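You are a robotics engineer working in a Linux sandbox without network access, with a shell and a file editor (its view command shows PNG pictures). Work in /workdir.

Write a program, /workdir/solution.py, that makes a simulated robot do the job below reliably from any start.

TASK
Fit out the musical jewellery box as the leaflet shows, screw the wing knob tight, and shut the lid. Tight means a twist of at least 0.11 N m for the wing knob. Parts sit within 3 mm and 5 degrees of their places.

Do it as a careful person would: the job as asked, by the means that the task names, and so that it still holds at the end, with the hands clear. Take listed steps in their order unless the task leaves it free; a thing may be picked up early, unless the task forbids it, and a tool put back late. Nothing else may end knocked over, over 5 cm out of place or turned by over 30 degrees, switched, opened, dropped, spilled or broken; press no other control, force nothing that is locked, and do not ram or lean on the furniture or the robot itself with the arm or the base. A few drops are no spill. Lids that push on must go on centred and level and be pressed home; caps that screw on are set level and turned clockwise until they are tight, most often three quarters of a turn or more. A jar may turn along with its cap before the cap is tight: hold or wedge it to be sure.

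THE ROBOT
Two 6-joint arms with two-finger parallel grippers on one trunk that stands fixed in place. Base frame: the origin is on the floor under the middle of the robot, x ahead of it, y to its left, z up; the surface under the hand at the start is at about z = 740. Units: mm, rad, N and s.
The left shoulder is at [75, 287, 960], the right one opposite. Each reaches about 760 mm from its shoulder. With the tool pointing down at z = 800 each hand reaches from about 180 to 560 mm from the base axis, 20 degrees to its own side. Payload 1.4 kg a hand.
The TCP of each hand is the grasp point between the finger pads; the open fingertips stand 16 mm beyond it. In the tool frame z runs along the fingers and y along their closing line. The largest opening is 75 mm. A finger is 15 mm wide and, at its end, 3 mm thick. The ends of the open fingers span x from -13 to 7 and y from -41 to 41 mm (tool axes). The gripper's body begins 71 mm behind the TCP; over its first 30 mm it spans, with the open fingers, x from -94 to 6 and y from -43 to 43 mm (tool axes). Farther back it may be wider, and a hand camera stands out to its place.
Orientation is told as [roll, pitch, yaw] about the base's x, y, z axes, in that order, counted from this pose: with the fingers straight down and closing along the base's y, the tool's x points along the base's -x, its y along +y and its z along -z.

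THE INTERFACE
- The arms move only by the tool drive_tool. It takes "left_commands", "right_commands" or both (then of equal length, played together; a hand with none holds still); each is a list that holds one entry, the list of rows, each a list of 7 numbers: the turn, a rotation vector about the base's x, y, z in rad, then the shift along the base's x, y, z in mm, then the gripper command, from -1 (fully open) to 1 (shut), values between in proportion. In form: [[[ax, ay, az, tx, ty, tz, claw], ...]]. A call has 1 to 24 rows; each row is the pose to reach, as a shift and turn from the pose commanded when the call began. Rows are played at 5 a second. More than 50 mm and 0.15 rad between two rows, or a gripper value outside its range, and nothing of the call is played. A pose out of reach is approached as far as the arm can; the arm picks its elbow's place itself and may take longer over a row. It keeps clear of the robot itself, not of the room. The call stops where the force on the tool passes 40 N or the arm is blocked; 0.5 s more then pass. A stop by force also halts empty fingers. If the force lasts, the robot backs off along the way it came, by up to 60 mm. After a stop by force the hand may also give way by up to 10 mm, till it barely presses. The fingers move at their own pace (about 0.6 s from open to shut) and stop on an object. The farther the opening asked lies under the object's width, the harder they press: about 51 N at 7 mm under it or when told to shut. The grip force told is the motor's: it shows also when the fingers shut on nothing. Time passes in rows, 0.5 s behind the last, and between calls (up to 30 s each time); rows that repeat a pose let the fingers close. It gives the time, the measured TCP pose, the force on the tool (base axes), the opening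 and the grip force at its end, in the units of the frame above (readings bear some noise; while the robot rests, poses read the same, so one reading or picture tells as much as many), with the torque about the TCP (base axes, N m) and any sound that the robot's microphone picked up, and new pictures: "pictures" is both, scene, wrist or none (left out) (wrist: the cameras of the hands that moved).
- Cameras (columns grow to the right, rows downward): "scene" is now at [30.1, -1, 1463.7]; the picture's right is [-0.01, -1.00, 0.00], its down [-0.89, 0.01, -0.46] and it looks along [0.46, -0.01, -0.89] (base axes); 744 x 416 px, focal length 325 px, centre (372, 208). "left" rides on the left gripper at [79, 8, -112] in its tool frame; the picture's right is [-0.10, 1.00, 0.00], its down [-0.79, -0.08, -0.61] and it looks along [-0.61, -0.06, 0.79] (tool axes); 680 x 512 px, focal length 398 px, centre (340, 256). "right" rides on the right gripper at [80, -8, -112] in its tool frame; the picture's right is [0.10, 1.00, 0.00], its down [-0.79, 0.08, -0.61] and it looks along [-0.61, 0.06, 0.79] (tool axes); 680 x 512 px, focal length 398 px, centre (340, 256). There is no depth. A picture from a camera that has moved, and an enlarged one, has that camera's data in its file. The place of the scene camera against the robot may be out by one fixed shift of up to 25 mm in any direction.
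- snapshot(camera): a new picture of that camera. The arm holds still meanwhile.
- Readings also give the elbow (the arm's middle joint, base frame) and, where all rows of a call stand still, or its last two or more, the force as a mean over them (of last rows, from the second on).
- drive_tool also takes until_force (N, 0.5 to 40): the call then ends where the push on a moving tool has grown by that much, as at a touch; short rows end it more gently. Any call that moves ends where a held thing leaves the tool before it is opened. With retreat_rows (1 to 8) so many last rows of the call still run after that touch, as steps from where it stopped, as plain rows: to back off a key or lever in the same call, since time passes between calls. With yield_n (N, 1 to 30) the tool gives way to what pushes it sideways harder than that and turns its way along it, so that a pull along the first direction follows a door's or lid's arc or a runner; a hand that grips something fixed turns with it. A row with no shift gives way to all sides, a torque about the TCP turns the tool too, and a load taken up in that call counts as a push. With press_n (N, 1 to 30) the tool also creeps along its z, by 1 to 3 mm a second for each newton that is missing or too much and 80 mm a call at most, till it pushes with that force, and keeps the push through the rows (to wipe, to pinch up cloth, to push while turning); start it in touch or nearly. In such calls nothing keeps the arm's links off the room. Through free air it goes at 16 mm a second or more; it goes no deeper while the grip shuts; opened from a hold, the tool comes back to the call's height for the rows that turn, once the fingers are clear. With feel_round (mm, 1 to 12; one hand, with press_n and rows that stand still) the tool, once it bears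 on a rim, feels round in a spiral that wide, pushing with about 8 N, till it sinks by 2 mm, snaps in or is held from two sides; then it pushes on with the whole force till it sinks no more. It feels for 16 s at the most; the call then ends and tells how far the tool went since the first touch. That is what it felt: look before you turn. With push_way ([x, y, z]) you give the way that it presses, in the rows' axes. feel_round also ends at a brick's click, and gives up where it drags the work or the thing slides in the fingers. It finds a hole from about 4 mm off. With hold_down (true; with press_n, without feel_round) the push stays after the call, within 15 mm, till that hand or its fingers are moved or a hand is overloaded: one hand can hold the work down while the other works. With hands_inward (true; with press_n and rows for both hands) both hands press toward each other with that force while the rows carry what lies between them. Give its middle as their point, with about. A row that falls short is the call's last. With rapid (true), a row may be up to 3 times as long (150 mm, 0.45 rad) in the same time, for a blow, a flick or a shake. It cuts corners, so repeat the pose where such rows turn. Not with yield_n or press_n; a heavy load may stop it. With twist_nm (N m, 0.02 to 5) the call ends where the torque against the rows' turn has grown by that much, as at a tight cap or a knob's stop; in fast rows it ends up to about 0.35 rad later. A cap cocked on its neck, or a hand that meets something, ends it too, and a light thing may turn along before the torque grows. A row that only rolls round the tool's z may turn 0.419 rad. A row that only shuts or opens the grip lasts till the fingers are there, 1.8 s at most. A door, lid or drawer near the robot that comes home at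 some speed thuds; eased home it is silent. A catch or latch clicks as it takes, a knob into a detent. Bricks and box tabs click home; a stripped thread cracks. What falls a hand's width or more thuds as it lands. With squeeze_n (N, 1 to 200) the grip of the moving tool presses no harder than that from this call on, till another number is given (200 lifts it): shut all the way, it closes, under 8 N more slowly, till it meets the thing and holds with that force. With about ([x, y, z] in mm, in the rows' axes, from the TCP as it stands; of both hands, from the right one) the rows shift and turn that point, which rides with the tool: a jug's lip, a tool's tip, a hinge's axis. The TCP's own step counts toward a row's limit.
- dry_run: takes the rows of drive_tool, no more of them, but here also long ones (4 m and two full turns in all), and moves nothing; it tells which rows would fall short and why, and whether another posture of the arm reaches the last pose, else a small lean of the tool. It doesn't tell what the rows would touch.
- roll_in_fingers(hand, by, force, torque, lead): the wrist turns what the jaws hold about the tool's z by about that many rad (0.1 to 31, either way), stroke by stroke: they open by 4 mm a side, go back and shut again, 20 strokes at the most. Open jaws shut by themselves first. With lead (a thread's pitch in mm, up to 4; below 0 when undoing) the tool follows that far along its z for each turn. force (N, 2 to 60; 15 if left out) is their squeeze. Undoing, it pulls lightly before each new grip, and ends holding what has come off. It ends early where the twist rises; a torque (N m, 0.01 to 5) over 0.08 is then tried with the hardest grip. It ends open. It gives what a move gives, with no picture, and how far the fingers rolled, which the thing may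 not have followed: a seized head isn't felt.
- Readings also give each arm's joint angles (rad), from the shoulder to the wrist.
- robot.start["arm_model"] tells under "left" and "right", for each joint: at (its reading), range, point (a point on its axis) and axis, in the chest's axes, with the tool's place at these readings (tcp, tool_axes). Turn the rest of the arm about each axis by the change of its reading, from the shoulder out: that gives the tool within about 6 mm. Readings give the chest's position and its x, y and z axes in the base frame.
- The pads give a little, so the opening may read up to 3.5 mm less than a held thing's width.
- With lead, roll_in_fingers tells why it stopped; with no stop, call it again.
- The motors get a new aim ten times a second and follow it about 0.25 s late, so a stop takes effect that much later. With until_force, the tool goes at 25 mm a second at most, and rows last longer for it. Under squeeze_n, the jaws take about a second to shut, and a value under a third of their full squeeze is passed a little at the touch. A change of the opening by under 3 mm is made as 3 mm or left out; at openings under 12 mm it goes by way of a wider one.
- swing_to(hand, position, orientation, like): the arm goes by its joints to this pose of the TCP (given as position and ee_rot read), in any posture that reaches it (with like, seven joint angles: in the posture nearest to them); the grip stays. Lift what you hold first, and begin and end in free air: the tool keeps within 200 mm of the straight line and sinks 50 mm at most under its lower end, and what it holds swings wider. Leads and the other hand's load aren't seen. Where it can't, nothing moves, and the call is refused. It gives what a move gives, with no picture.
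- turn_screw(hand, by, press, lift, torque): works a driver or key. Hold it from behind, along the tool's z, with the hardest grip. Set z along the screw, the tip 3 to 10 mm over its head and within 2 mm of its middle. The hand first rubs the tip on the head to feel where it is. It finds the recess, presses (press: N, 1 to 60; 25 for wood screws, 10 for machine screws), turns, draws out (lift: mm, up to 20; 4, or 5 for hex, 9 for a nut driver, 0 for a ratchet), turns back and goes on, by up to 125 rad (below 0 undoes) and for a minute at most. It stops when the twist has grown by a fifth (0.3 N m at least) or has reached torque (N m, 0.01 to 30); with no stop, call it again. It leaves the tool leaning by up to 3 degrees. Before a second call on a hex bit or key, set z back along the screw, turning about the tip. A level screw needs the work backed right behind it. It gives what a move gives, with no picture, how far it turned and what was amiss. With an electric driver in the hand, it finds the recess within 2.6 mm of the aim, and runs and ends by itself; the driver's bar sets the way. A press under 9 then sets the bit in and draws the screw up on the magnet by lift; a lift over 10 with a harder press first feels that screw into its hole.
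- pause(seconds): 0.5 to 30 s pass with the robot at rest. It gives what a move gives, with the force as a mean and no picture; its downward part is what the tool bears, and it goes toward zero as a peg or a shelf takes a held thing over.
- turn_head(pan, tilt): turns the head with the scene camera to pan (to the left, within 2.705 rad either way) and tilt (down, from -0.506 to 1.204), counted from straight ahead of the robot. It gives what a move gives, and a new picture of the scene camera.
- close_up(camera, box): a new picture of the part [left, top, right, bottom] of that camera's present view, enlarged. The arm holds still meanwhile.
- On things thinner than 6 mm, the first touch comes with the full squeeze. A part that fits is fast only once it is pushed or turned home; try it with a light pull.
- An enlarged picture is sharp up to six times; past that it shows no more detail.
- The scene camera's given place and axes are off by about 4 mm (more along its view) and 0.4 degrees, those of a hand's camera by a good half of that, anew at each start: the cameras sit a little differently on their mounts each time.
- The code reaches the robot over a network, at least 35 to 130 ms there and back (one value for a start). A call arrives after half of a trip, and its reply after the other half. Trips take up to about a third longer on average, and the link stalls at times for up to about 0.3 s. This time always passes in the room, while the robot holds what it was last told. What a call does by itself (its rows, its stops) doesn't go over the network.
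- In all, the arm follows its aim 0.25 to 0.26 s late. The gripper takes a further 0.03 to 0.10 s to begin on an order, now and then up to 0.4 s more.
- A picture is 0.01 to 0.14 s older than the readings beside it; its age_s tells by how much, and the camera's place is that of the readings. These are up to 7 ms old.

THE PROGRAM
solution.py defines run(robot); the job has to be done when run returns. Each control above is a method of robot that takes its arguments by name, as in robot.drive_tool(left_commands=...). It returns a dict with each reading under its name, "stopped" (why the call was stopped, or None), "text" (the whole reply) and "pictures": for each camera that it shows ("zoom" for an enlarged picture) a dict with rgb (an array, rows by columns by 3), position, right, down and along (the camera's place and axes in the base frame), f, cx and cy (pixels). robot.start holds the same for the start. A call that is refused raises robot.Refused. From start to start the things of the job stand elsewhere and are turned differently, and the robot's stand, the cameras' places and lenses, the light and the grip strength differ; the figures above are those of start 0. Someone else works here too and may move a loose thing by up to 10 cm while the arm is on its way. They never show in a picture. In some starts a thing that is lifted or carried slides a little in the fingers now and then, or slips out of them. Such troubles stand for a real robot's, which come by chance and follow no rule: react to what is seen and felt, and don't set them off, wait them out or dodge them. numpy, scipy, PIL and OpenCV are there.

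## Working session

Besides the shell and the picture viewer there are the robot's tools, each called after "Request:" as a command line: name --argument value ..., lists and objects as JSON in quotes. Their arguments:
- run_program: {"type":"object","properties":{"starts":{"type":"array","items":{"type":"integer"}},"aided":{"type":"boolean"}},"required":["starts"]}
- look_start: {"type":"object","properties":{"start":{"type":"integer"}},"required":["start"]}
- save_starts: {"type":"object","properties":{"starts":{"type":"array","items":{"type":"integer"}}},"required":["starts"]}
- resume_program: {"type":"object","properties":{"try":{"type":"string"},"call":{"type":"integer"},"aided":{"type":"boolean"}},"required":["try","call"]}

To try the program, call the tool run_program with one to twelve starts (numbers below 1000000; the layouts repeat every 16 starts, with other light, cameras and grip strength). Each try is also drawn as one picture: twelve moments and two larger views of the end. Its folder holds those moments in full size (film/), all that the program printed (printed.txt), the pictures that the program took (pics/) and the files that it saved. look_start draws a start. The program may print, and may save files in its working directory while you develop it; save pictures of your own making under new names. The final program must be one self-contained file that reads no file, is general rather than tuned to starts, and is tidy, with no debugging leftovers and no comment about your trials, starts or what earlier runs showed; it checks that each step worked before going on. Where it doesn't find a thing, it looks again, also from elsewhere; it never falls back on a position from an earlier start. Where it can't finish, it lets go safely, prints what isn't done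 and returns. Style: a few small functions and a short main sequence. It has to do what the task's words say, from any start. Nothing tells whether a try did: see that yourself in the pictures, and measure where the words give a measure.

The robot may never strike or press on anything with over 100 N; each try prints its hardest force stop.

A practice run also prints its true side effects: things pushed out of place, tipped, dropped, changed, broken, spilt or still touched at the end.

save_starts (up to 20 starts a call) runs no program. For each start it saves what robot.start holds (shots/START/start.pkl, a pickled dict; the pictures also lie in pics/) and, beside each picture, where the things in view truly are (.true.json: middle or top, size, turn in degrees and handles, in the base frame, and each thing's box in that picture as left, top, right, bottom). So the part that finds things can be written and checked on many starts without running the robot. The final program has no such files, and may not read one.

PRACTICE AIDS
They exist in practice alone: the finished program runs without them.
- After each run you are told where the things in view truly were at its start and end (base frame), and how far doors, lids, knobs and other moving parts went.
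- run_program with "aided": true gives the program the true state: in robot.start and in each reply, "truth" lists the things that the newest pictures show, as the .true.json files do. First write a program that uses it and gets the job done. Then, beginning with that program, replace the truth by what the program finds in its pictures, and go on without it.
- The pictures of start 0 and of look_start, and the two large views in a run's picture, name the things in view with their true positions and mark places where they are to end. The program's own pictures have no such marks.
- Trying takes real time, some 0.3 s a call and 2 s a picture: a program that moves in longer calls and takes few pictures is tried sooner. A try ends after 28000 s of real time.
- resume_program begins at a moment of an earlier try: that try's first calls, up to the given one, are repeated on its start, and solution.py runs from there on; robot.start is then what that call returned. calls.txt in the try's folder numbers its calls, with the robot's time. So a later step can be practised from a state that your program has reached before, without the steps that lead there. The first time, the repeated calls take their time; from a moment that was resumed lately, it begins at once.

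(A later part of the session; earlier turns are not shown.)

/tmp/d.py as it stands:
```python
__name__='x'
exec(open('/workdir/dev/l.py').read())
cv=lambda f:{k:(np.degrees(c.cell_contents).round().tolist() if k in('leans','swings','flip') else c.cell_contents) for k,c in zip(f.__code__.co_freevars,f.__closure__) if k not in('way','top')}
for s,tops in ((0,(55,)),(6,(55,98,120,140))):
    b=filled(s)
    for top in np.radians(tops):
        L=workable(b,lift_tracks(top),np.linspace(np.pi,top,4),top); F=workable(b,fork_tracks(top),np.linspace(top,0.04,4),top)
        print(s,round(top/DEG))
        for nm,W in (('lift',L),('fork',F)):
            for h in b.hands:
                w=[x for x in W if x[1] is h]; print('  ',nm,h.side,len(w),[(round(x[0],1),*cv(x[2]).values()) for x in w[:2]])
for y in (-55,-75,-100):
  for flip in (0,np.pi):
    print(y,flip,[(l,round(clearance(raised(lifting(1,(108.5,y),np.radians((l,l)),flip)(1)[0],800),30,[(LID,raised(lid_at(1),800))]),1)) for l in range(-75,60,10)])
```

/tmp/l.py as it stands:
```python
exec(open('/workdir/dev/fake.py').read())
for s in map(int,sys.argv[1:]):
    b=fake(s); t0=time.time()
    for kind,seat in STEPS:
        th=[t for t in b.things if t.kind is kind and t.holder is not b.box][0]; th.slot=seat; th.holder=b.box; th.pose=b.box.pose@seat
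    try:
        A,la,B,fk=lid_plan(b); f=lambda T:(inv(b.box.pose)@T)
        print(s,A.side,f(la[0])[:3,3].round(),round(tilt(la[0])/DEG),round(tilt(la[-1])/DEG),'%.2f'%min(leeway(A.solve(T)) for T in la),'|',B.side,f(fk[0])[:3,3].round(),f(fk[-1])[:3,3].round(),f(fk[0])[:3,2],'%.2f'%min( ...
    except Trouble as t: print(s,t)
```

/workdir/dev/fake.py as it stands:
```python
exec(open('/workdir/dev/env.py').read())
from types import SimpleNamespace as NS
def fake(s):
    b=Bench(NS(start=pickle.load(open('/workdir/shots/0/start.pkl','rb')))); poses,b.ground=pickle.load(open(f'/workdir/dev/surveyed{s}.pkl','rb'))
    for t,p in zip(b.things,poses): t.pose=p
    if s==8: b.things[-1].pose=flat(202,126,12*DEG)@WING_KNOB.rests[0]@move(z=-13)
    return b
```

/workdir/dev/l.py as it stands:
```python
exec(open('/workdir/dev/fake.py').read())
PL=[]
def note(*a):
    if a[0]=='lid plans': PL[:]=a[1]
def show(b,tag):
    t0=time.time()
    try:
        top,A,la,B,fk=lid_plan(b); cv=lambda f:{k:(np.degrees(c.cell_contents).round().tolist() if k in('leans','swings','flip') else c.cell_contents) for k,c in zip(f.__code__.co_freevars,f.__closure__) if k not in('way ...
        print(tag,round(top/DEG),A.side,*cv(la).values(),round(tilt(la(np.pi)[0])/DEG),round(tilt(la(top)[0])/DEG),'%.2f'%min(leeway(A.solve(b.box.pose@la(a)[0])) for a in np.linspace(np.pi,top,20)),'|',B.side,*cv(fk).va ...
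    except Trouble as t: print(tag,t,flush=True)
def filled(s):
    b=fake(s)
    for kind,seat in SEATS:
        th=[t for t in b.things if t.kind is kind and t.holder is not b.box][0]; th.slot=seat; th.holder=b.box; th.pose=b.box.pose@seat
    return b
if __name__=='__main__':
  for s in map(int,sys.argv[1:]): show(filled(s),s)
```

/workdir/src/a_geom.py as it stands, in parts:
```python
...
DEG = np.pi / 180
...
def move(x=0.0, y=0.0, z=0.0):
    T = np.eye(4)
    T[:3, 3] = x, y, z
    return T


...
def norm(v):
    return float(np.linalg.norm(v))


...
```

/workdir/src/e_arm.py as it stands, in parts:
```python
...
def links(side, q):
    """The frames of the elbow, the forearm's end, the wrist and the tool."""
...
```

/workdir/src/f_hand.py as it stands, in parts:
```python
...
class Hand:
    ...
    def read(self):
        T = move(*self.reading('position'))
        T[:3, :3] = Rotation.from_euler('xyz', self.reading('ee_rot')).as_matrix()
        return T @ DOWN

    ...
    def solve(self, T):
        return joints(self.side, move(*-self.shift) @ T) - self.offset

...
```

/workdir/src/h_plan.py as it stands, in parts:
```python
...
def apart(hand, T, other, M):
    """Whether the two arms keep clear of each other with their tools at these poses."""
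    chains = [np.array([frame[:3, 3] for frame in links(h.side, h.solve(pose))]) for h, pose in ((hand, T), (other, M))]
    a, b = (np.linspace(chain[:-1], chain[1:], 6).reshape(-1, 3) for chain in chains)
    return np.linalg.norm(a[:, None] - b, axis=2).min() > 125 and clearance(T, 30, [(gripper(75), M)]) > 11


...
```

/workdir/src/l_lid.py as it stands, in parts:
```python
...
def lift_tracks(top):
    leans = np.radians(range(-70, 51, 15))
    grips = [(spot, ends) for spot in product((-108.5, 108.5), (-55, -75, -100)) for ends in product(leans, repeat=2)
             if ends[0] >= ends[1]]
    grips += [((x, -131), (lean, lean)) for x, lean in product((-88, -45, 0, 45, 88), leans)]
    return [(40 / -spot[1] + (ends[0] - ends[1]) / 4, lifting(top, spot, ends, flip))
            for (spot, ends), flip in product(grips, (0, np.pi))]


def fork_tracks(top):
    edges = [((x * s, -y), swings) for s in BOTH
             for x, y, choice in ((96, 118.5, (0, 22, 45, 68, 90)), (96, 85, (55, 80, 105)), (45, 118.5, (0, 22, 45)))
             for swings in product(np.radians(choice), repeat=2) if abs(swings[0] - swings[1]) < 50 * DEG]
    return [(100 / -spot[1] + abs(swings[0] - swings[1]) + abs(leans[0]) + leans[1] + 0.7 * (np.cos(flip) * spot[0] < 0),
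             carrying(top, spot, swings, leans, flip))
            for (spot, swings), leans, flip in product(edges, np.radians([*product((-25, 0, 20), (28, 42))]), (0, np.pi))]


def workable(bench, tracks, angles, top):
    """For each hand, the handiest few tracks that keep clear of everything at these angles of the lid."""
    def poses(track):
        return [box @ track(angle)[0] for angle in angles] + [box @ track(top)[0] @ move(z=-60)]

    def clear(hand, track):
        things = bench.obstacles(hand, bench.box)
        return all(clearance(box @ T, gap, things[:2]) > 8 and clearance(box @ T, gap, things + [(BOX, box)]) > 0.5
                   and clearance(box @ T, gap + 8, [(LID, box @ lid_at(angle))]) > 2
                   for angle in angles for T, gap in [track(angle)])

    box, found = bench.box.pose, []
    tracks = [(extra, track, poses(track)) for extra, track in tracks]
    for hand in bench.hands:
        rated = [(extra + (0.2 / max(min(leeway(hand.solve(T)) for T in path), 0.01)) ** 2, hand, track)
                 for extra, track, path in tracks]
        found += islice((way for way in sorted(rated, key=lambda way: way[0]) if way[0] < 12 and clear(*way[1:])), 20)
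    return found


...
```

```bash
cd /workdir && sed -i "s/^if __name__=='__main__':/if 1:/" dev/l.py && sed -i 1d /tmp/d.py && python3 /tmp/d.py
```

```text
0 55
   lift left 0 []
   lift right 0 []
   fork left 20 [(np.float64(1.7), 180.0, [0.0, 42.0], (-96, -118.5), [22.0, 22.0]), (np.float64(1.7), 180.0, [0.0, 28.0], (-96, -118.5), [45.0, 45.0])]
   fork right 20 [(np.float64(1.8), 0.0, [0.0, 42.0], (96, -118.5), [0.0, 0.0]), (np.float64(1.8), 0.0, [0.0, 42.0], (45, -118.5), [0.0, 0.0])]
6 55
   lift left 0 []
   lift right 0 []
   fork left 20 [(np.float64(1.5), 0.0, [0.0, 28.0], (96, -118.5), [45.0, 45.0]), (np.float64(1.5), 0.0, [0.0, 28.0], (96, -118.5), [22.0, 22.0])]
   fork right 20 [(np.float64(2.3), 0.0, [20.0, 42.0], (96, -118.5), [68.0, 68.0]), (np.float64(2.5), 0.0, [20.0, 42.0], (96, -118.5), [68.0, 90.0])]
6 98
   lift left 4 [(np.float64(1.4), 0.0, [35.0, -25.0], (108.5, -55)), (np.float64(1.6), 0.0, [35.0, -10.0], (108.5, -75))]
   lift right 6 [(np.float64(1.5), 180.0, [-55.0, -70.0], (108.5, -55)), (np.float64(1.5), 180.0, [-40.0, -70.0], (108.5, -55))]
   fork left 20 [(np.float64(2.0), 0.0, [-25.0, 28.0], (96, -118.5), [45.0, 45.0]), (np.float64(2.2), 0.0, [-25.0, 42.0], (96, -118.5), [45.0, 45.0])]
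   fork right 20 [(np.float64(2.3), 0.0, [0.0, 28.0], (96, -118.5), [68.0, 68.0]), (np.float64(2.3), 0.0, [0.0, 42.0], (96, -118.5), [68.0, 68.0])]
6 120
   lift left 7 [(np.float64(1.4), 0.0, [35.0, -10.0], (108.5, -55)), (np.float64(1.5), 0.0, [35.0, -25.0], (108.5, -55))]
   lift right 20 [(np.float64(0.9), 180.0, [-40.0, -55.0], (108.5, -75)), (np.float64(1.0), 180.0, [-25.0, -55.0], (108.5, -75))]
   fork left 9 [(np.float64(2.3), 0.0, [-25.0, 28.0], (96, -118.5), [68.0, 68.0]), (np.float64(2.7), 0.0, [-25.0, 28.0], (96, -118.5), [68.0, 45.0])]
   fork right 20 [(np.float64(2.3), 0.0, [0.0, 42.0], (96, -118.5), [45.0, 68.0]), (np.float64(2.6), 0.0, [0.0, 42.0], (96, -118.5), [45.0, 90.0])]
6 140
   lift left 7 [(np.float64(1.3), 0.0, [35.0, 5.0], (108.5, -55)), (np.float64(1.4), 0.0, [35.0, 20.0], (108.5, -75))]
   lift right 20 [(np.float64(0.7), 0.0, [-40.0, -40.0], (-88, -131)), (np.float64(0.7), 180.0, [-25.0, -40.0], (108.5, -100))]
   fork left 4 [(np.float64(3.6), 0.0, [-25.0, 28.0], (96, -118.5), [90.0, 45.0]), (np.float64(3.7), 0.0, [-25.0, 28.0], (96, -118.5), [90.0, 68.0])]
   fork right 20 [(np.float64(2.4), 0.0, [0.0, 42.0], (96, -118.5), [45.0, 68.0]), (np.float64(2.7), 0.0, [0.0, 28.0], (96, -118.5), [45.0, 68.0])]
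-55 0 [(-75, np.float64(-6.2)), (-65, np.float64(-7.1)), (-55, np.float64(-6.5)), (-45, np.float64(-3.3)), (-35, np.float64(6.9)), (-25, np.float64(10.4)), (-15, 0), (-5, 0), (5, 0), (15, 0), (25, 0), (35, 0), (45, 0), (55, 0)]
-55 3.141592653589793 [(-75, np.float64(-0.6)), (-65, np.float64(9.6)), (-55, np.float64(9.2)), (-45, np.float64(9.0)), (-35, np.float64(8.6)), (-25, np.float64(8.8)), (-15, 0), (-5, 0), (5, 0), (15, 0), (25, 0), (35, np.float64(-1.6)), (45, np.float64(-5.4)), (55, np.float64(-7.5))]
-75 0 [(-75, np.float64(-6.6)), (-65, np.float64(-7.5)), (-55, np.float64(-7.2)), (-45, np.float64(-6.4)), (-35, np.float64(0.2)), (-25, np.float64(8.6)), (-15, np.float64(10.7)), (-5, 0), (5, 0), (15, 0), (25, 0), (35, 0), (45, 0), (55, 0)]
-75 3.141592653589793 [(-75, np.float64(-3.6)), (-65, np.float64(5.6)), (-55, np.float64(9.2)), (-45, np.float64(9.0)), (-35, np.float64(8.6)), (-25, np.float64(8.7)), (-15, 0), (-5, 0), (5, 0), (15, 0), (25, 0), (35, 0), (45, np.float64(-4.8)), (55, np.float64(-7.2))]
-100 0 [(-75, np.float64(-3.7)), (-65, np.float64(-3.5)), (-55, np.float64(-3.5)), (-45, np.float64(-3.5)), (-35, np.float64(-3.5)), (-25, np.float64(-2.7)), (-15, np.float64(0.8)), (-5, np.float64(5.4)), (5, np.float64(7.7)), (15, 0), (25, 0), (35, 0), (45, 0), (55, 0)]
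-100 3.141592653589793 [(-75, np.float64(-3.7)), (-65, np.float64(-3.5)), (-55, np.float64(-0.1)), (-45, np.float64(3.5)), (-35, np.float64(7.0)), (-25, np.float64(9.2)), (-15, np.float64(9.9)), (-5, 0), (5, 0), (15, 0), (25, 0), (35, 0), (45, np.float64(-3.1)), (55, np.float64(-6.9))]
```

```bash
cd /workdir && cat > /tmp/d.py <<'EOF'
exec(open('/workdir/dev/l.py').read())
exec(open('/workdir/src/l_lid.py').read().replace('clear(*way[1:])), 20)','clear(*way[1:])), 200)'))
cv=lambda f:{k:(np.degrees(c.cell_contents).round().tolist() if k in('leans','swings','flip') else c.cell_contents) for k,c in zip(f.__code__.co_freevars,f.__closure__) if k not in('way','top')}
b=filled(6); box=b.box.pose
def gaps(hand,T,other,M):
    chains = [np.array([frame[:3, 3] for frame in links(h.side, h.solve(pose))]) for h, pose in ((hand, T), (other, M))]
    a, b = (np.linspace(chain[:-1], chain[1:], 6).reshape(-1, 3) for chain in chains)
    return np.linalg.norm(a[:, None] - b, axis=2).min()
for top in np.radians((55,90,105,120,130,140)):
    L=workable(b,lift_tracks(top),np.linspace(np.pi,top,4),top); F=workable(b,fork_tracks(top),np.linspace(top,0.04,4),top)
    P=[(gaps(l[1],box@l[2](top)[0],f[1],box@f[2](top)[0]),l,f) for l in L for f in F[::1+len(F)//60] if l[1] is not f[1]]
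    P.sort(key=lambda p:-p[0]+5*(p[1][0]+p[2][0])); print(round(top/DEG),len(L),len(F))
    for g,l,f in P[:3]: print('  %.0f'%g,l[1].side,round(l[0],1),*cv(l[2]).values(),'|',round(f[0],1),*cv(f[2]).values(),[apart(l[1],box@l[2](top)[0]@move(z=-a),f[1],box@f[2](top)[0]@move(z=-o)) for a,o in ((0,0),(0,60),(60,0))])
EOF
python3 /tmp/d.py
```

```text
55 0 105
90 9 84
  66 left 1.4 0.0 [35.0, -25.0] (108.5, -55) | 2.9 0.0 [-25.0, 42.0] (96, -118.5) [45.0, 68.0] [np.False_, np.False_, np.False_]
  66 left 1.4 0.0 [35.0, -25.0] (108.5, -55) | 3.1 0.0 [-25.0, 28.0] (96, -118.5) [45.0, 68.0] [np.False_, np.False_, np.False_]
  63 left 1.4 0.0 [35.0, -25.0] (108.5, -55) | 2.6 0.0 [0.0, 42.0] (96, -118.5) [45.0, 90.0] [np.False_, np.False_, np.False_]
105 25 61
  73 left 1.4 0.0 [35.0, -10.0] (108.5, -55) | 2.6 0.0 [0.0, 42.0] (96, -118.5) [45.0, 90.0] [np.False_, np.False_, np.False_]
  75 left 1.4 0.0 [35.0, -10.0] (108.5, -55) | 3.1 0.0 [-25.0, 28.0] (96, -118.5) [45.0, 68.0] [np.False_, np.False_, np.False_]
  72 left 1.4 0.0 [35.0, -10.0] (108.5, -55) | 2.7 0.0 [20.0, 42.0] (96, -118.5) [45.0, 68.0] [np.False_, np.False_, np.False_]
120 46 40
  150 right 1.8 0.0 [-40.0, -40.0] (-88, -131) | 3.3 0.0 [-25.0, 28.0] (96, -118.5) [90.0, 45.0] [np.False_, True, True]
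  150 right 1.8 0.0 [-40.0, -40.0] (-88, -131) | 3.3 0.0 [-25.0, 28.0] (96, -118.5) [90.0, 68.0] [np.False_, True, True]
  150 right 1.8 0.0 [-40.0, -40.0] (-88, -131) | 3.9 0.0 [-25.0, 42.0] (96, -118.5) [90.0, 45.0] [np.False_, True, True]
130 62 35
  163 right 1.0 0.0 [-40.0, -40.0] (-88, -131) | 3.4 0.0 [-25.0, 28.0] (96, -118.5) [90.0, 45.0] [np.False_, True, True]
  163 right 1.0 0.0 [-40.0, -40.0] (-88, -131) | 3.5 0.0 [-25.0, 28.0] (96, -118.5) [90.0, 68.0] [np.False_, True, True]
  163 right 1.0 0.0 [-40.0, -40.0] (-88, -131) | 4.1 0.0 [-25.0, 42.0] (96, -118.5) [90.0, 45.0] [np.False_, True, True]
140 81 31
  172 right 0.7 0.0 [-40.0, -40.0] (-88, -131) | 3.6 0.0 [-25.0, 28.0] (96, -118.5) [90.0, 45.0] [np.False_, True, True]
  172 right 0.7 0.0 [-40.0, -40.0] (-88, -131) | 3.7 0.0 [-25.0, 28.0] (96, -118.5) [90.0, 68.0] [np.False_, True, True]
  172 right 0.7 0.0 [-40.0, -40.0] (-88, -131) | 4.5 0.0 [-25.0, 42.0] (96, -118.5) [90.0, 45.0] [np.False_, True, True]
```

```bash
cd /workdir && cat > /tmp/d.py <<'EOF'
exec(open('/workdir/dev/l.py').read())
exec(open('/workdir/src/l_lid.py').read().replace('clear(*way[1:])), 20)','clear(*way[1:])), 200)').replace("product((-88, -45, 0, 45, 88), leans)","product((-92, -45, 0, 45, 92), np.radians(range(-48,49,8)))").replace("(96, 85, (55, 80, 105))","(96, 85, (45, 68, 90, 110)), (96, 60, (45, 68, 90, 110))"))
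cv=lambda f:{k:(np.degrees(c.cell_contents).round().tolist() if k in('leans','swings','flip') else c.cell_contents) for k,c in zip(f.__code__.co_freevars,f.__closure__) if k not in('way','top')}
b=filled(6); box=b.box.pose
for top in np.radians((110,120,130,140)):
    L=workable(b,lift_tracks(top),np.linspace(np.pi,top,4),top); F=workable(b,fork_tracks(top),np.linspace(top,0.04,4),top)
    L=[l for l in L if l[1].side=='right' and abs(cv(l[2])['spot'][0])<100];F=[l for l in F if l[1].side=='left']
    print(round(top/DEG),len(L),len(F),set(cv(f[2])['spot'] for f in F))
    P=sorted(product(L,F),key=lambda p:p[0][0]+p[1][0]); n=0
    for l,f in P:
        if all(apart(l[1],box@l[2](top)[0]@move(z=-a),f[1],box@f[2](top)[0]@move(z=-o)) for a,o in ((0,0),(0,60),(60,0))):
            print('  ',round(l[0],1),*cv(l[2]).values(),'|',round(f[0],1),*cv(f[2]).values()); n+=1
            if n>2: break
EOF
python3 /tmp/d.py
```

```text
110 6 17 {(96, -118.5)}
120 9 9 {(96, -118.5)}
130 13 5 {(96, -85), (96, -118.5)}
   7.7 0.0 [-32.0, -32.0] (-92, -131) | 3.4 0.0 [-25.0, 28.0] (96, -118.5) [90.0, 45.0]
   7.7 0.0 [-32.0, -32.0] (-92, -131) | 3.5 0.0 [-25.0, 28.0] (96, -118.5) [90.0, 68.0]
   7.7 0.0 [-32.0, -32.0] (-92, -131) | 3.8 0.0 [-25.0, 28.0] (96, -85) [90.0, 68.0]
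140 17 6 {(96, -85), (96, -118.5), (96, -60)}
   1.3 0.0 [-32.0, -32.0] (-92, -131) | 3.6 0.0 [-25.0, 28.0] (96, -118.5) [90.0, 45.0]
   1.3 0.0 [-32.0, -32.0] (-92, -131) | 3.7 0.0 [-25.0, 28.0] (96, -118.5) [90.0, 68.0]
   0.7 0.0 [-40.0, -40.0] (-92, -131) | 4.5 0.0 [-25.0, 28.0] (96, -60) [90.0, 68.0]
```

```bash
cd /workdir && wc -l src/*.py && cat build.sh && cat dev/link.py && cat src/a_geom.py src/b_shape.py
```

```text
   71 src/a_geom.py
   97 src/b_shape.py
  187 src/c_fit.py
   76 src/d_models.py
   62 src/e_arm.py
   76 src/e_kit.py
  192 src/f_hand.py
  158 src/g_find.py
   61 src/h_plan.py
  160 src/i_bench.py
  272 src/j_moves.py
   78 src/k_knob.py
  216 src/l_lid.py
   93 src/m_main.py
 1799 total
#!/bin/bash
cd /workdir; cat src/*.py dev/link.py "$@" > solution.py; python3 -c "import ast;ast.parse(open('/workdir/solution.py').read())"


import pickle, time, sys
np.set_printoptions(suppress=True,linewidth=200,precision=2)
LOG=[]; TAG=[None]; NOTES=open('notes.txt','w'); STATE=[None]; TRUTH={}
def dd(d): return np.r_[d[:3],d[3:]/DEG].round(1)
def note(*a):
    f=lambda x: ' '.join('%.1f'%v for v in dd(x)).join('[]') if isinstance(x,np.ndarray) and x.shape==(6,) else '%.2f'%x if isinstance(x,float) else str(x)
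    print('%d %.0fs'%(len(LOG),STATE[0]['time'] if STATE[0] else 0),*map(f,a),file=NOTES,flush=True)
_call=Link.call
def _logged(s,name,**kw):
    try: r=_call(s,name,**kw)
    except Trouble as t: note('REFUSED',t); raise
    STATE[0]=s.state
    if r.get('sound'): note('SOUND',r['sound'])
    if r.get('stopped'): note('STOPPED',r['stopped'])
    LOG.append(dict(name=name,kw=kw,r={k:v for k,v in r.items() if k!='pictures'})); return r
Link.call=_logged
FITS=[]
_locate=locate
def locate(view,shape,T,spread,reach,*a,**k):
    out=_locate(view,shape,T,spread,reach,*a,**k)
    img=view.rgb.copy(); img[~view.mask]=img[~view.mask]//2+60
    _,_,uv,nm=outline(view,shape,out[0])
    if len(uv):
        off,w=match_edges(view,uv,nm,2)
        for p,o,ww in zip(uv,off,w): cv2.circle(img,tuple(np.round(p*16).astype(int).tolist()),14,(0,255,0) if ww>0.2 and abs(o)<1 else (255,0,255),-1,cv2.LINE_AA,4)
    cv2.imwrite('fit%03d_%d.jpg'%(len(LOG),len(FITS)),img[...,::-1])
    FITS.append(dict(n=len(LOG),rgb=cv2.imencode('.png',view.rgb)[1],f=view.f,centre=view.centre,pose=view.pose,mask=np.packbits(view.mask),solids=shape.solids,T=T,spread=spread,reach=reach,out=out,blockers=[(b.solids,M,m) for b,M,m in view.blockers]))
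    return out
def save(): pickle.dump(LOG,open('log.pkl','wb')); pickle.dump(FITS,open('fits.pkl','wb'))
def truth(r,name):
    t=r.get('truth',[]); t=t['things'] if isinstance(t,dict) else t
    return [x for x in t if x['name']==name]

CK={}; BASE=[0]
def checkpoint(b,tag):
    CK[tag]=dict(n=len(LOG)+BASE[0],rise=b.rise,ground=b.ground,things=[dict(pose=t.pose,slot=t.slot,fallen=t.fallen,holder=t.holder and b.things.index(t.holder)) for t in b.things],
        hands=[{**{k:v for k,v in vars(h).items() if k not in('link','load','form')},'load':h.load and b.things.index(h.load),'form':h.form and (h.form.solids,h.form.step,h.form.crease)} for h in b.hands])
    note('CHECKPOINT',tag,CK[tag]['n']); pickle.dump(CK,open('ck.pkl','wb'))
def restore(robot,blob):
    import base64,zlib
    cks=pickle.loads(zlib.decompress(base64.b64decode(blob))); b=Bench.__new__(Bench); b.link=Link(robot); b.things=kit(); b.box=b.things[0]; c=cks
    b.rise,b.ground,BASE[0]=c['rise'],c['ground'],c['n']; b.hands=[]
    for t,d in zip(b.things,c['things']): vars(t).update(d); t.holder=None if d['holder'] is None else b.things[d['holder']]
    for d in c['hands']:
        h=Hand.__new__(Hand); h.jolt=np.array([JOLT,JOLT]); vars(h).update(d); h.link=b.link; h.load=None if d['load'] is None else b.things[d['load']]; h.form=d['form'] and Shape(*d['form']); b.hands.append(h)
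    return b
NM={'box':'jewellery box','rack':'divider rack','rest':'parts rest','movement':'music movement','cover':'movement cover','pillow':'watch pillow'}
def tell(b,thing):
    if 'truth' not in b.link.robot.start: return
    hand=min(b.hands,key=lambda h:abs(h.pose[1,3]))
    r=b.link.call('snapshot',camera=hand.side); bx=truth(r,'jewellery box')
    if thing is None:
        note('TRUTH lid',[t.get('now') for t in truth(r,'jewellery box glass lid')],[(t['centre'],t['yaw']) for t in bx]); return
    for t in truth(r,NM.get(thing.kind.name,thing.kind.name)):
        if bx:
            B=flat(*bx[0]['centre'][:2],bx[0]['yaw']*DEG); p=apply(inv(B),t['centre'])
            if norm(p[:2]-thing.slot[:2,3])<15: note('TRUTH',t['name'],p.round(1),round((t['yaw']-bx[0]['yaw']+45)%90-45),{k:v for k,v in t.items() if k not in('name','size','box','centre','yaw')})
def run(robot,first=0,last=99):
    b=restore(robot,BLOB) if 'BLOB' in globals() else Bench(robot); todo=list(enumerate(steps()))[FIRST if 'BLOB' in globals() else first:last]
    try:
        while todo:
            checkpoint(b,str(todo[0][0])); note('STEP',todo[0][1][0])
            if not attempt(b,todo[0][1][1]): break
            todo.pop(0); save()
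        attempt(b,stand_clear); print('left:',[t[1][0] for t in todo])
    finally: save()
from dataclasses import dataclass, replace
from functools import cache, partial
from itertools import islice, pairwise, product, takewhile

import cv2
import numpy as np
from scipy import ndimage
from scipy.spatial import ConvexHull
from scipy.spatial.transform import Rotation

TABLE = 740.0
DEG = np.pi / 180
BOTH = (1, -1)


# ---------------------------------------------------------------- poses

def move(x=0.0, y=0.0, z=0.0):
    T = np.eye(4)
    T[:3, 3] = x, y, z
    return T


def turn(axis, angle):
    i, j = {'x': (1, 2), 'y': (2, 0), 'z': (0, 1)}[axis]
    T = np.eye(4)
    T[i, i] = T[j, j] = np.cos(angle)
    T[j, i], T[i, j] = np.sin(angle), -np.sin(angle)
    return T


def inv(T):
    M = np.eye(4)
    M[:3, :3], M[:3, 3] = T[:3, :3].T, -T[:3, :3].T @ T[:3, 3]
    return M


def apply(T, points):
    return np.asarray(points, float) @ T[:3, :3].T + T[:3, 3]


def nudge(T, d):
    """T shifted by d[:3] and turned about its own origin by d[3:], both in the outer axes."""
    M = T.copy()
    M[:3, :3] = Rotation.from_rotvec(d[3:]).as_matrix() @ T[:3, :3]
    M[:3, 3] += d[:3]
    return M


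def between(A, B):
    """The nudge that takes A to B."""
    return np.r_[B[:3, 3] - A[:3, 3], Rotation.from_matrix(B[:3, :3] @ A[:3, :3].T).as_rotvec()]


def raised(T, height):
    return move(z=height) @ T


def heading(T):
    return np.arctan2(T[1, 0], T[0, 0])


def flat(x, y, yaw, z=TABLE):
    return move(x, y, z) @ turn('z', yaw)


def norm(v):
    return float(np.linalg.norm(v))


DOWN = turn('y', np.pi)


# ---------------------------------------------------------------- shapes

def block(x0, x1, y0, y1, z0, z1):
    return np.array([(x, y, z) for x in (x0, x1) for y in (y0, y1) for z in (z0, z1)], float)


def lathe(profile, x=0.0, y=0.0, sides=24):
    """An upright round body from (radius, height) pairs."""
    a = np.arange(sides) * 2 * np.pi / sides
    return np.array([(x + r * np.cos(t), y + r * np.sin(t), z) for r, z in profile for t in a])


def slab(length, width, radius, profile, sides=4):
    """A body with a rounded oblong plan from (inset, height) pairs."""
    points = []
    for k, (sx, sy) in enumerate(((1, 1), (-1, 1), (-1, -1), (1, -1))):
        for a in (k + np.linspace(0, 1, sides + 1)) * np.pi / 2:
            points += [(sx * (length / 2 - radius) + (radius - inset) * np.cos(a),
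                        sy * (width / 2 - radius) + (radius - inset) * np.sin(a), z) for inset, z in profile]
    return np.array(points)


def disc(radius, x, y, z, sides=16):
    """A hole or a dot, of which only the rim matters."""
    return lathe([(radius, z), (radius, z + 0.05)], x, y, sides)


def plank(corners, thickness=5.1):
    return np.array([(x, y, z) for x, z in corners for y in (-thickness / 2, thickness / 2)])


def rounding(radius, z, way):
    """The (inset, height) pairs of a rounded top (way 1) or bottom (way -1)."""
    return [(radius * (1 - np.cos(a)), z - way * radius * (1 - np.sin(a))) for a in np.linspace(0, np.pi / 2, 4)]


class Shape:
    """A union of convex solids, with points spread along their edges."""

    def __init__(self, solids, step=2.0, crease=35):
        self.solids, self.step, self.crease, self.planes, rows = solids, step, crease, [], []
        self.corners = np.vstack(solids)
        self.radius = np.hypot(*self.corners[:, :2].T).max()
        first = 0
        for corners in solids:
            hull = ConvexHull(corners)
            self.planes.append(np.unique(hull.equations.round(5), axis=0))
            for i, others in enumerate(hull.neighbors):
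                for k, j in enumerate(others):
                    n1, n2 = hull.equations[i, :3], hull.equations[j, :3]
                    if i < j and n1 @ n2 < 0.99999:
                        a, b = np.delete(hull.simplices[i], k)
                        n = max(1, round(norm(corners[b] - corners[a]) / step))
                        rows += [(first + a, first + b, (m + 0.5) / n, *n1, *n2) for m in range(n)]
            first += len(corners)
        rows = np.array(rows)
        self.ends, self.share = rows[:, :2].astype(int), rows[:, 2:3]
        a, b = self.corners[self.ends[:, 0]], self.corners[self.ends[:, 1]]
        self.points = a + (b - a) * self.share
        self.along = (b - a) / np.linalg.norm(b - a, axis=1, keepdims=True)
        self.n1, self.n2 = rows[:, 3:6], rows[:, 6:9]
        self.sharp = (self.n1 * self.n2).sum(1) < np.cos(crease * DEG)
        touching = sum(((self.points @ p[:, :3].T + p[:, 3]).max(1) < 0.02).astype(int) for p in self.planes)
        self.free = touching < 2

    def hides(self, eye, points, margin=-0.05):
        """Which points lie behind or in the shape, grown by margin, as seen from eye."""
        hidden = np.zeros(len(points), bool)
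        for p in self.planes:
            at_eye = p[:, :3] @ eye + p[:, 3] - margin
            at_point = points @ p[:, :3].T + p[:, 3] - margin
            cross = at_eye / (at_eye - at_point + 1e-12)
            enter = np.where((at_eye > 0) & (at_point <= 0), cross, 0).max(1)
            leave = np.where((at_eye <= 0) & (at_point > 0), cross, 1).min(1)
            hidden |= (enter < leave) & ~((at_eye > 0) & (at_point > 0)).any(1)
        return hidden

    def distance(self, points):
        """About how far the nearest of the points lies outside the shape."""
        outside = np.maximum(self.corners.min(0) - points, points - self.corners.max(0)).max(1)
        near = points[outside < 12]
        if not len(near):
            return outside.min()
        return min(12, *((near @ p[:, :3].T + p[:, 3]).max(1).min() for p in self.planes))

    def edges(self, eye):
        """The numbers of the edge points that show from eye."""
        sight = eye - self.points
        f1, f2 = (sight * self.n1).sum(1) > 0, (sight * self.n2).sum(1) > 0
        found = np.flatnonzero(self.free & ((f1 != f2) | (self.sharp & f1)))
        return found[~self.hides(eye, self.points[found])]


def joined(*placed, step=3.0):
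    return Shape([apply(T, solid) for shape, T in placed for solid in shape.solids], step)
```

```bash
cd /workdir && cat src/c_fit.py src/d_models.py
```

```text
# ---------------------------------------------------------------- fitting shapes to pictures

class View:
    """A picture and the pose of its camera."""

    def __init__(self, picture):
        self.rgb, self.f = picture['rgb'], picture['f']
        self.centre = np.array([picture['cx'], picture['cy']]) - 0.5
        self.size = np.array(self.rgb.shape[1::-1])
        self.pose = move(*picture['position'])
        self.pose[:3, :3] = Rotation.from_matrix(np.c_[picture['right'], picture['down'], picture['along']]).as_matrix()
        self.tone = cv2.GaussianBlur(np.log(self.rgb.astype(np.float32) + 20), (0, 0), 0.7)
        self.blockers, self.mask = [], np.ones(self.rgb.shape[:2], bool)

    @property
    def eye(self):
        return self.pose[:3, 3]

    def project(self, points):
        p = apply(inv(self.pose), points)
        return self.centre + self.f * p[..., :2] / np.maximum(p[..., 2:], 1)

    def on_level(self, pixels, z):
        rays = np.c_[(np.reshape(pixels, (-1, 2)) - self.centre) / self.f, np.ones(np.size(pixels) // 2)]
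        rays = rays @ self.pose[:3, :3].T
        return self.eye + rays * (z - self.eye[2]) / rays[:, 2:]

    def shows(self, points, border=4):
        uv = self.project(points)
        seen = ((uv > border) & (uv < self.size - 1 - border)).all(1) & ((points - self.eye) @ self.pose[:3, 2] > 20)
        seen[seen] = self.mask[tuple(uv[seen].astype(int).T[::-1])]
        for shape, T, margin in self.blockers:
            seen[seen] = ~shape.hides(apply(inv(T), self.eye), apply(inv(T), points[seen]), margin)
        return seen

    def silhouette(self, shape, T):
        covered = np.zeros(self.mask.shape, np.uint8)
        for solid in shape.solids:
            cv2.fillConvexPoly(covered, cv2.convexHull(self.project(apply(T, solid)).astype(np.int32)), 1)
        return covered > 0

    def sample(self, uv):
        uv = uv.astype(np.float32)
        return cv2.remap(self.tone, uv[..., 0], uv[..., 1], cv2.INTER_LINEAR, borderMode=cv2.BORDER_REPLICATE)


def contrast(step):
    """How much two neighbouring tones differ; a change of hue counts more than one of brightness."""
    grey = step.mean(-1, keepdims=True)
    return np.sqrt(grey[..., 0] ** 2 + 3 * ((step - grey) ** 2).sum(-1))


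def outline(view, shape, T):
    """The edge points of a posed shape that the view shows: numbers, places, pixels and unit normals."""
    index = shape.edges(apply(inv(T), view.eye))
    index = index[view.shows(apply(T, shape.points[index]))]
    points = apply(T, shape.points[index])
    uv = view.project(points)
    tangent = view.project(points + 0.1 * shape.along[index] @ T[:3, :3].T) - uv
    normal = tangent[:, ::-1] * (1, -1) / (np.linalg.norm(tangent, axis=1, keepdims=True) + 1e-9)
    return index, points, uv, normal


def rarity(normal):
    """Weights, of mean one, that give the few edges in an odd direction their say."""
    sector = np.round(np.arctan2(normal[:, 1], normal[:, 0]) * 8 / np.pi).astype(int) % 8
    counts = np.bincount(sector, minlength=8)
    weight = (counts + np.roll(counts, 1) + np.roll(counts, -1) + 0.03 * len(normal))[sector] ** -0.7
    return sector, weight / weight.mean()


def edge_profiles(view, uv, normal, reach):
    """Edge strength, from 0 to 1, at whole pixels along each normal."""
    offsets = np.arange(-reach - 2, reach + 3)
    line = uv[:, None] + offsets[:, None] * normal[:, None]
    side = (normal[:, ::-1] * (1, -1))[:, None]
    tones = [view.sample(line + k * side) for k in (-1.5, 0, 1.5)]
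    mean = sum(tones) / 3
    across = contrast(mean[:, 2:] - mean[:, :-2]) / 2
    along = contrast(tones[2] - tones[0])[:, 1:-1] / 3
    strength = np.maximum(across - 0.8 * along - 0.006, 0)
    return strength / (strength + 0.03), across


def match_edges(view, uv, normal, reach):
    """For each point, the offset along its normal to the likeliest edge, and how sure that edge is."""
    strength, across = edge_profiles(view, uv, normal, reach)
    peak = (across[:, 1:-1] >= across[:, 2:]) & (across[:, 1:-1] > across[:, :-2])
    offsets = np.arange(-reach, reach + 1)
    merit = peak * strength[:, 1:-1] * np.exp(-0.5 * (offsets / (0.7 * reach)) ** 2)
    best, rows = merit.argmax(1), np.arange(len(uv))
    a, b, c = (across[rows, best + k] for k in range(3))
    fine = np.clip(0.5 * (a - c) / (a - 2 * b + c - 1e-9), -0.5, 0.5)
    return offsets[best] + fine, (peak * strength[:, 1:-1])[rows, best]


def refine(views, shape, T, spread, reaches=(10, 6, 4, 3, 2), prior=None):
    """Draws a posed shape onto the edges in the views; spread is the prior's doubt in mm and rad.

    Gives the pose, the share of its outline that is borne out, and the pose's information matrix."""
    prior = T if prior is None else prior
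    belief = np.diag(1 / np.asarray(spread, float) ** 2)
    support, information = 0.0, belief
    for reach in reaches:
        rows, offsets, sure = [], [], []
        for view in views:
            _, points, uv, normal = outline(view, shape, T)
            if len(uv):
                offset, weight = match_edges(view, uv, normal, reach)
                local = apply(inv(view.pose), points)
                slope = np.c_[normal, -(normal * local[:, :2]).sum(1) / local[:, 2]] * view.f / local[:, 2:]
                slope = slope @ view.pose[:3, :3].T
                rows.append(np.c_[slope, np.cross(points - T[:3, 3], slope)])
                offsets.append(offset)
                sure.append(weight * rarity(normal)[1])
        if sum(map(len, rows)) < 10:
            return T, 0.0, belief
        rows, offsets, sure = np.vstack(rows), np.concatenate(offsets), np.concatenate(sure)
        d, back = np.zeros(6), between(T, prior)
        for scale in reach * np.array([0.7, 0.45, 0.3, 0.22]):
            weight = sure / (1 + ((offsets - rows @ d) / scale) ** 2) ** 2 / max(1.0, 2 * scale) ** 2
            information = belief + rows.T @ (rows * weight[:, None])
            d = np.linalg.solve(information, rows.T @ (weight * offsets) + belief @ back)
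        support = float(np.mean(sure * np.exp(-0.5 * (offsets - rows @ d) ** 2)))
        T = nudge(T, d)
    return T, support, information


def slide_onto(view, shape, T, reach, turns=(0.0,), grain=1.2, keep=3):
    """The best few poses among those that are T slid across the view and turned about the vertical."""
    poses = [nudge(T, np.array([0, 0, 0, 0, 0, angle])) for angle in turns]
    drawn = [(M, *outline(view, shape, M)[1:]) for M in poses]
    drawn = [item for item in drawn if len(item[1]) > 10]
    if not drawn:
        return []
    scale = view.f / np.mean([apply(inv(view.pose), points)[:, 2].mean() for _, points, _, _ in drawn])
    cell = max(1.0, grain * scale)
    n = int(np.ceil(reach * scale / cell))
    spanned = np.vstack([uv for _, _, uv, _ in drawn])
    corner = spanned.min(0) - (n + 2) * cell
    grid = corner + cell * np.moveaxis(np.indices((np.ptp(spanned, axis=0) / cell).astype(int) + 2 * n + 6), 0, -1)
    grid = grid.transpose(1, 0, 2).astype(np.float32)
    tone = cv2.remap(cv2.GaussianBlur(view.tone, (0, 0), 0.45 * cell), grid, None, cv2.INTER_LINEAR)
    seen = ndimage.minimum_filter(cv2.remap(view.mask.astype(np.uint8), grid, None, cv2.INTER_NEAREST), 5) > 0
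    gy, gx = np.gradient(tone, axis=(0, 1))
    slopes = np.array([contrast(gx * np.cos(a) + gy * np.sin(a)) for a in np.arange(8) * np.pi / 8])
    maps = np.maximum(slopes - np.roll(slopes, 4, 0) - 0.006, 0)
    maps = np.where(seen, maps / (maps + 0.04), 0.2).astype(np.float32)
    windows = np.lib.stride_tricks.sliding_window_view(maps, (2 * n + 1, 2 * n + 1), (1, 2))
    found = []
    for M, _, uv, normal in drawn:
        thin = 1 + len(uv) // 300
        col, row = (np.round((uv[::thin] - corner) / cell).astype(int) - n).T
        sector, weight = rarity(normal[::thin])
        score = np.average(windows[sector, row, col], axis=0, weights=weight)
        for r, c in np.argwhere((score == ndimage.maximum_filter(score, 5)) & (score > 0.75 * score.max())):
            found.append((score[r, c], move(*view.pose[:3, :2] @ (c - n, r - n) * cell / scale) @ M))
    return [M for _, M in sorted(found, key=lambda item: -item[0])[:keep]]


def locate(view, shape, T, spread, reach, variants=((0,) * 6,)):
    """The best fit of a shape within reach mm of T, or of T nudged by one of the variants, and its support."""
    def best(guesses):
        rough = sorted((refine([view], shape, M, spread, (9, 6, 4), T) for M in guesses), key=lambda fit: -fit[1])
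        return max((refine([view], shape, M, spread, (4, 3, 2, 2), T) for M, _, _ in rough[:3]), key=lambda fit: fit[1])

    grain = max(0.8, shape.radius / 60)
    starts = [nudge(T, np.array(d)) for d in variants]
    fit = best([T] + [M for start in starts for M in slide_onto(view, shape, start, reach, grain=grain, keep=2)])
    for _ in range(3):
        rival = best(neighbours(view, shape, fit[0], fit[2])) if fit[1] else fit
        if rival[1] < fit[1] + 0.01:
            break
        fit = rival
    return fit[:2]


def neighbours(view, shape, T, information):
    """Poses that put the outline some pixels away, since a fit may have caught on an edge next to the right one."""
    _, points, uv, normal = outline(view, shape, T)
    units = np.array([1, 1, 1, *[1 / shape.radius] * 3])
    for way in np.linalg.eigh(information * units * units[:, None])[1].T * units:
        moved = view.project(apply(nudge(T, way) @ inv(T), points)) - uv
        size = min(1 / (np.sqrt(np.mean((moved * normal).sum(1) ** 2)) + 1e-6), 0.012 * shape.radius + 0.2)
        yield from (nudge(T, pixels * size * way) for pixels in (-12, -5, 5, 12))


# ---------------------------------------------------------------- the gripper and the kit

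TIP = 15.7
FINGER = ((TIP, -5.9, 6.2, 2.68), (-14.1, -27.6, 8.5, 6.1), (-51.3, -51.3, 8.5, 21.5), (-69, -64, 8.5, 21.6))
RAIL = block(-94, 4, -58, 58, -80, -66)


def fingers(gap, sections=FINGER):
    """Both fingers in the tool frame, from their sections: z, least x, greatest x and thickness."""
    rings = [[(x, gap / 2 + y, z) for x, y in ((a, 0), (b, 0), (b, thick), (a, 0.8 * thick))]
             for z, a, b, thick in sections]
    return [np.array(p + q) * (1, side, 1) for side in (1, -1) for p, q in zip(rings, rings[1:])]


@cache
def gripper(gap):
    """The fingers, and with some room to spare the rail, the wrist and the camera."""
    return Shape(fingers(gap) + [block(-96, 11, -gap / 2 - 26, gap / 2 + 26, -80, -66), block(-98, 10, -58, 58, -108, -76),
                                 lathe([(42, -108), (62, -140), (62, -240)], -44, 0, 10),
                                 block(0, 108, -25, 25, -142, -106)], step=8)


HINGE = move(0, 67.45, 34)
BOX = Shape([block(-105, 105, -60, 60, 0, 6)]
            + [block(-112, 112, 60 * s, 67 * s, 0, 34) for s in BOTH]
            + [block(105 * s, 112 * s, -60, 60, 0, 34) for s in BOTH]
            + [block(a, b, 57 * s, 60 * s, 6, 31) for s in BOTH for a, b in ((-102, -38.2), (-31.8, 31.8), (38.2, 102))]
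            + [block(102 * s, 105 * s, 3.2 * t, 60 * t, 6, 31) for s in BOTH for t in BOTH]
            + [lathe([(2.3, 6), (2.3, 13.3), (1.5, 17.3)], 21 * s, 37.5, 12) for s in BOTH]
            + [lathe([(1.8, 71.3 * s - 10), (1.8, 71.3 * s + 10)], 35, 67, 12)[:, ::-1] for s in BOTH], step=3)
LID = Shape([block(-112, 112, a, b, 0, 33) for a, b in ((-134.45, -127.55), (-7.3, -0.45))]
            + [block(105 * s, 112 * s, -127.55, -7.3, 0, 33) for s in BOTH]
            + [block(-105, 105, a, b, 29.6, 33) for a, b in ((-127.55, -117.6), (-17.5, -7.3))]
            + [block(95.2 * s, 105 * s, -117.6, -17.5, 29.6, 33) for s in BOTH], step=4)


def lid_at(angle):
    return HINGE @ turn('x', -angle)


@cache
def with_lid(angle):
    return joined((BOX, move()), (LID, lid_at(angle)))


OPEN_BOX = with_lid(np.pi)
CONTENTS = Shape([block(-104, 104, -59, 59, 0, 37.5)], 50)
LONG_DIVIDER = Shape([plank([(-102.8, 0), (102.8, 0), (104.6, 1.8), (104.6, 12.5), (-104.6, 12.5), (-104.6, 1.8)]),
                      plank([(31.9, 12.5), (31.9, 23.5), (30.7, 26), (-30.7, 26), (-31.9, 23.5), (-31.9, 12.5)])]
                     + [plank([(38.1, 12.5), (104.6, 12.5), (104.6, 26), (39.3, 26), (38.1, 23.5)]) * (s, 1, 1)
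                        for s in BOTH], step=1.5)
SHORT_DIVIDER = Shape([plank([(-59.5, 13.3), (59.5, 13.3), (59.5, 26), (-59.5, 26)])]
                      + [plank([(3, 0), (57.7, 0), (59.5, 1.8), (59.5, 13.3), (3, 13.3)]) * (s, 1, 1) for s in BOTH],
                      step=1.5)
RACK = Shape([block(-45, 45, -62.5, 62.5, 0, 8)]
             + [block(-45, 45, y + 3.1 * s, y + 9.1 * s, 8, 15) for y in (-45, 0, 45) for s in BOTH], step=3)
MOVEMENT = Shape([slab(56, 44, 2, [(0, 0), (0, 4)], 2), lathe([(13, 4), (13, 22), (12, 23)], 0, 8),
                  lathe([(2.55, 23), (2.55, 34), (1.7, 35)], 0, 8, 12),
                  lathe([(5.55, -16.7), (5.55, 16.7)], 11.7, -14.4, 16)[:, ::-1]]
                 + [disc(3, 21 * s, 8, 4) for s in BOTH]
                 + [block(18.9 * s, 23.1 * s, -20, -9, 4, 22.9) for s in BOTH], step=1.5)
COVER = Shape([slab(62, 52.4, 2.2, [(0, 0), (0, 4.8)], 2), disc(3.4, 0, 8, 4.8)], step=1.5)
KNOB = Shape([lathe([(6, 0), (6, 12), (5, 13)]), disc(2.85, 0, 0, -0.05, 12), block(-8.5, 8.5, -2, 2, 13.1, 22)]
             + [lathe([(7.5, -2.03), (7.5, 2.03)], 8.5 * s, 18.5)[:, [0, 2, 1]] for s in BOTH], step=1)
ROLL = Shape([slab(20.7, 53, 2, [(0, 0), (0, 17.6)], 2), slab(20.7, 53.3, 9.5, [(0, 17.6)] + rounding(6, 31.5, 1), 3)],
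             step=1.5, crease=170)
PILLOW = Shape([slab(62, 49, 8.8, rounding(6.1, 0, -1) + rounding(5.8, 34, 1), 3)], step=2)
PAD = Shape([slab(62, 51.8, 1, [(0, 0), (0, 29.2)], 2)]
            + [disc(1.95, 14.2 * i, 13.2 * j, 29.6, 8) for i in (-1.5, -0.5, 0.5, 1.5) for j in (-1, 0, 1)], step=2)
REST = Shape([slab(130, 60, 1.5, [(0, 0), (0, 5)], 1)], step=3)
LEAFLET = Shape([np.array([(x, y + k, z) for x in (-210, 210) for y, z in ((0, 0), (130, 265)) for k in (0, 4)], float)],
                step=5)
STAND = Shape([block(-200, 146, -385, 385, 885, 915)] + [lathe([(50, 915), (50, 1020)], 60, 300 * s, 12) for s in BOTH],
              step=15)
```

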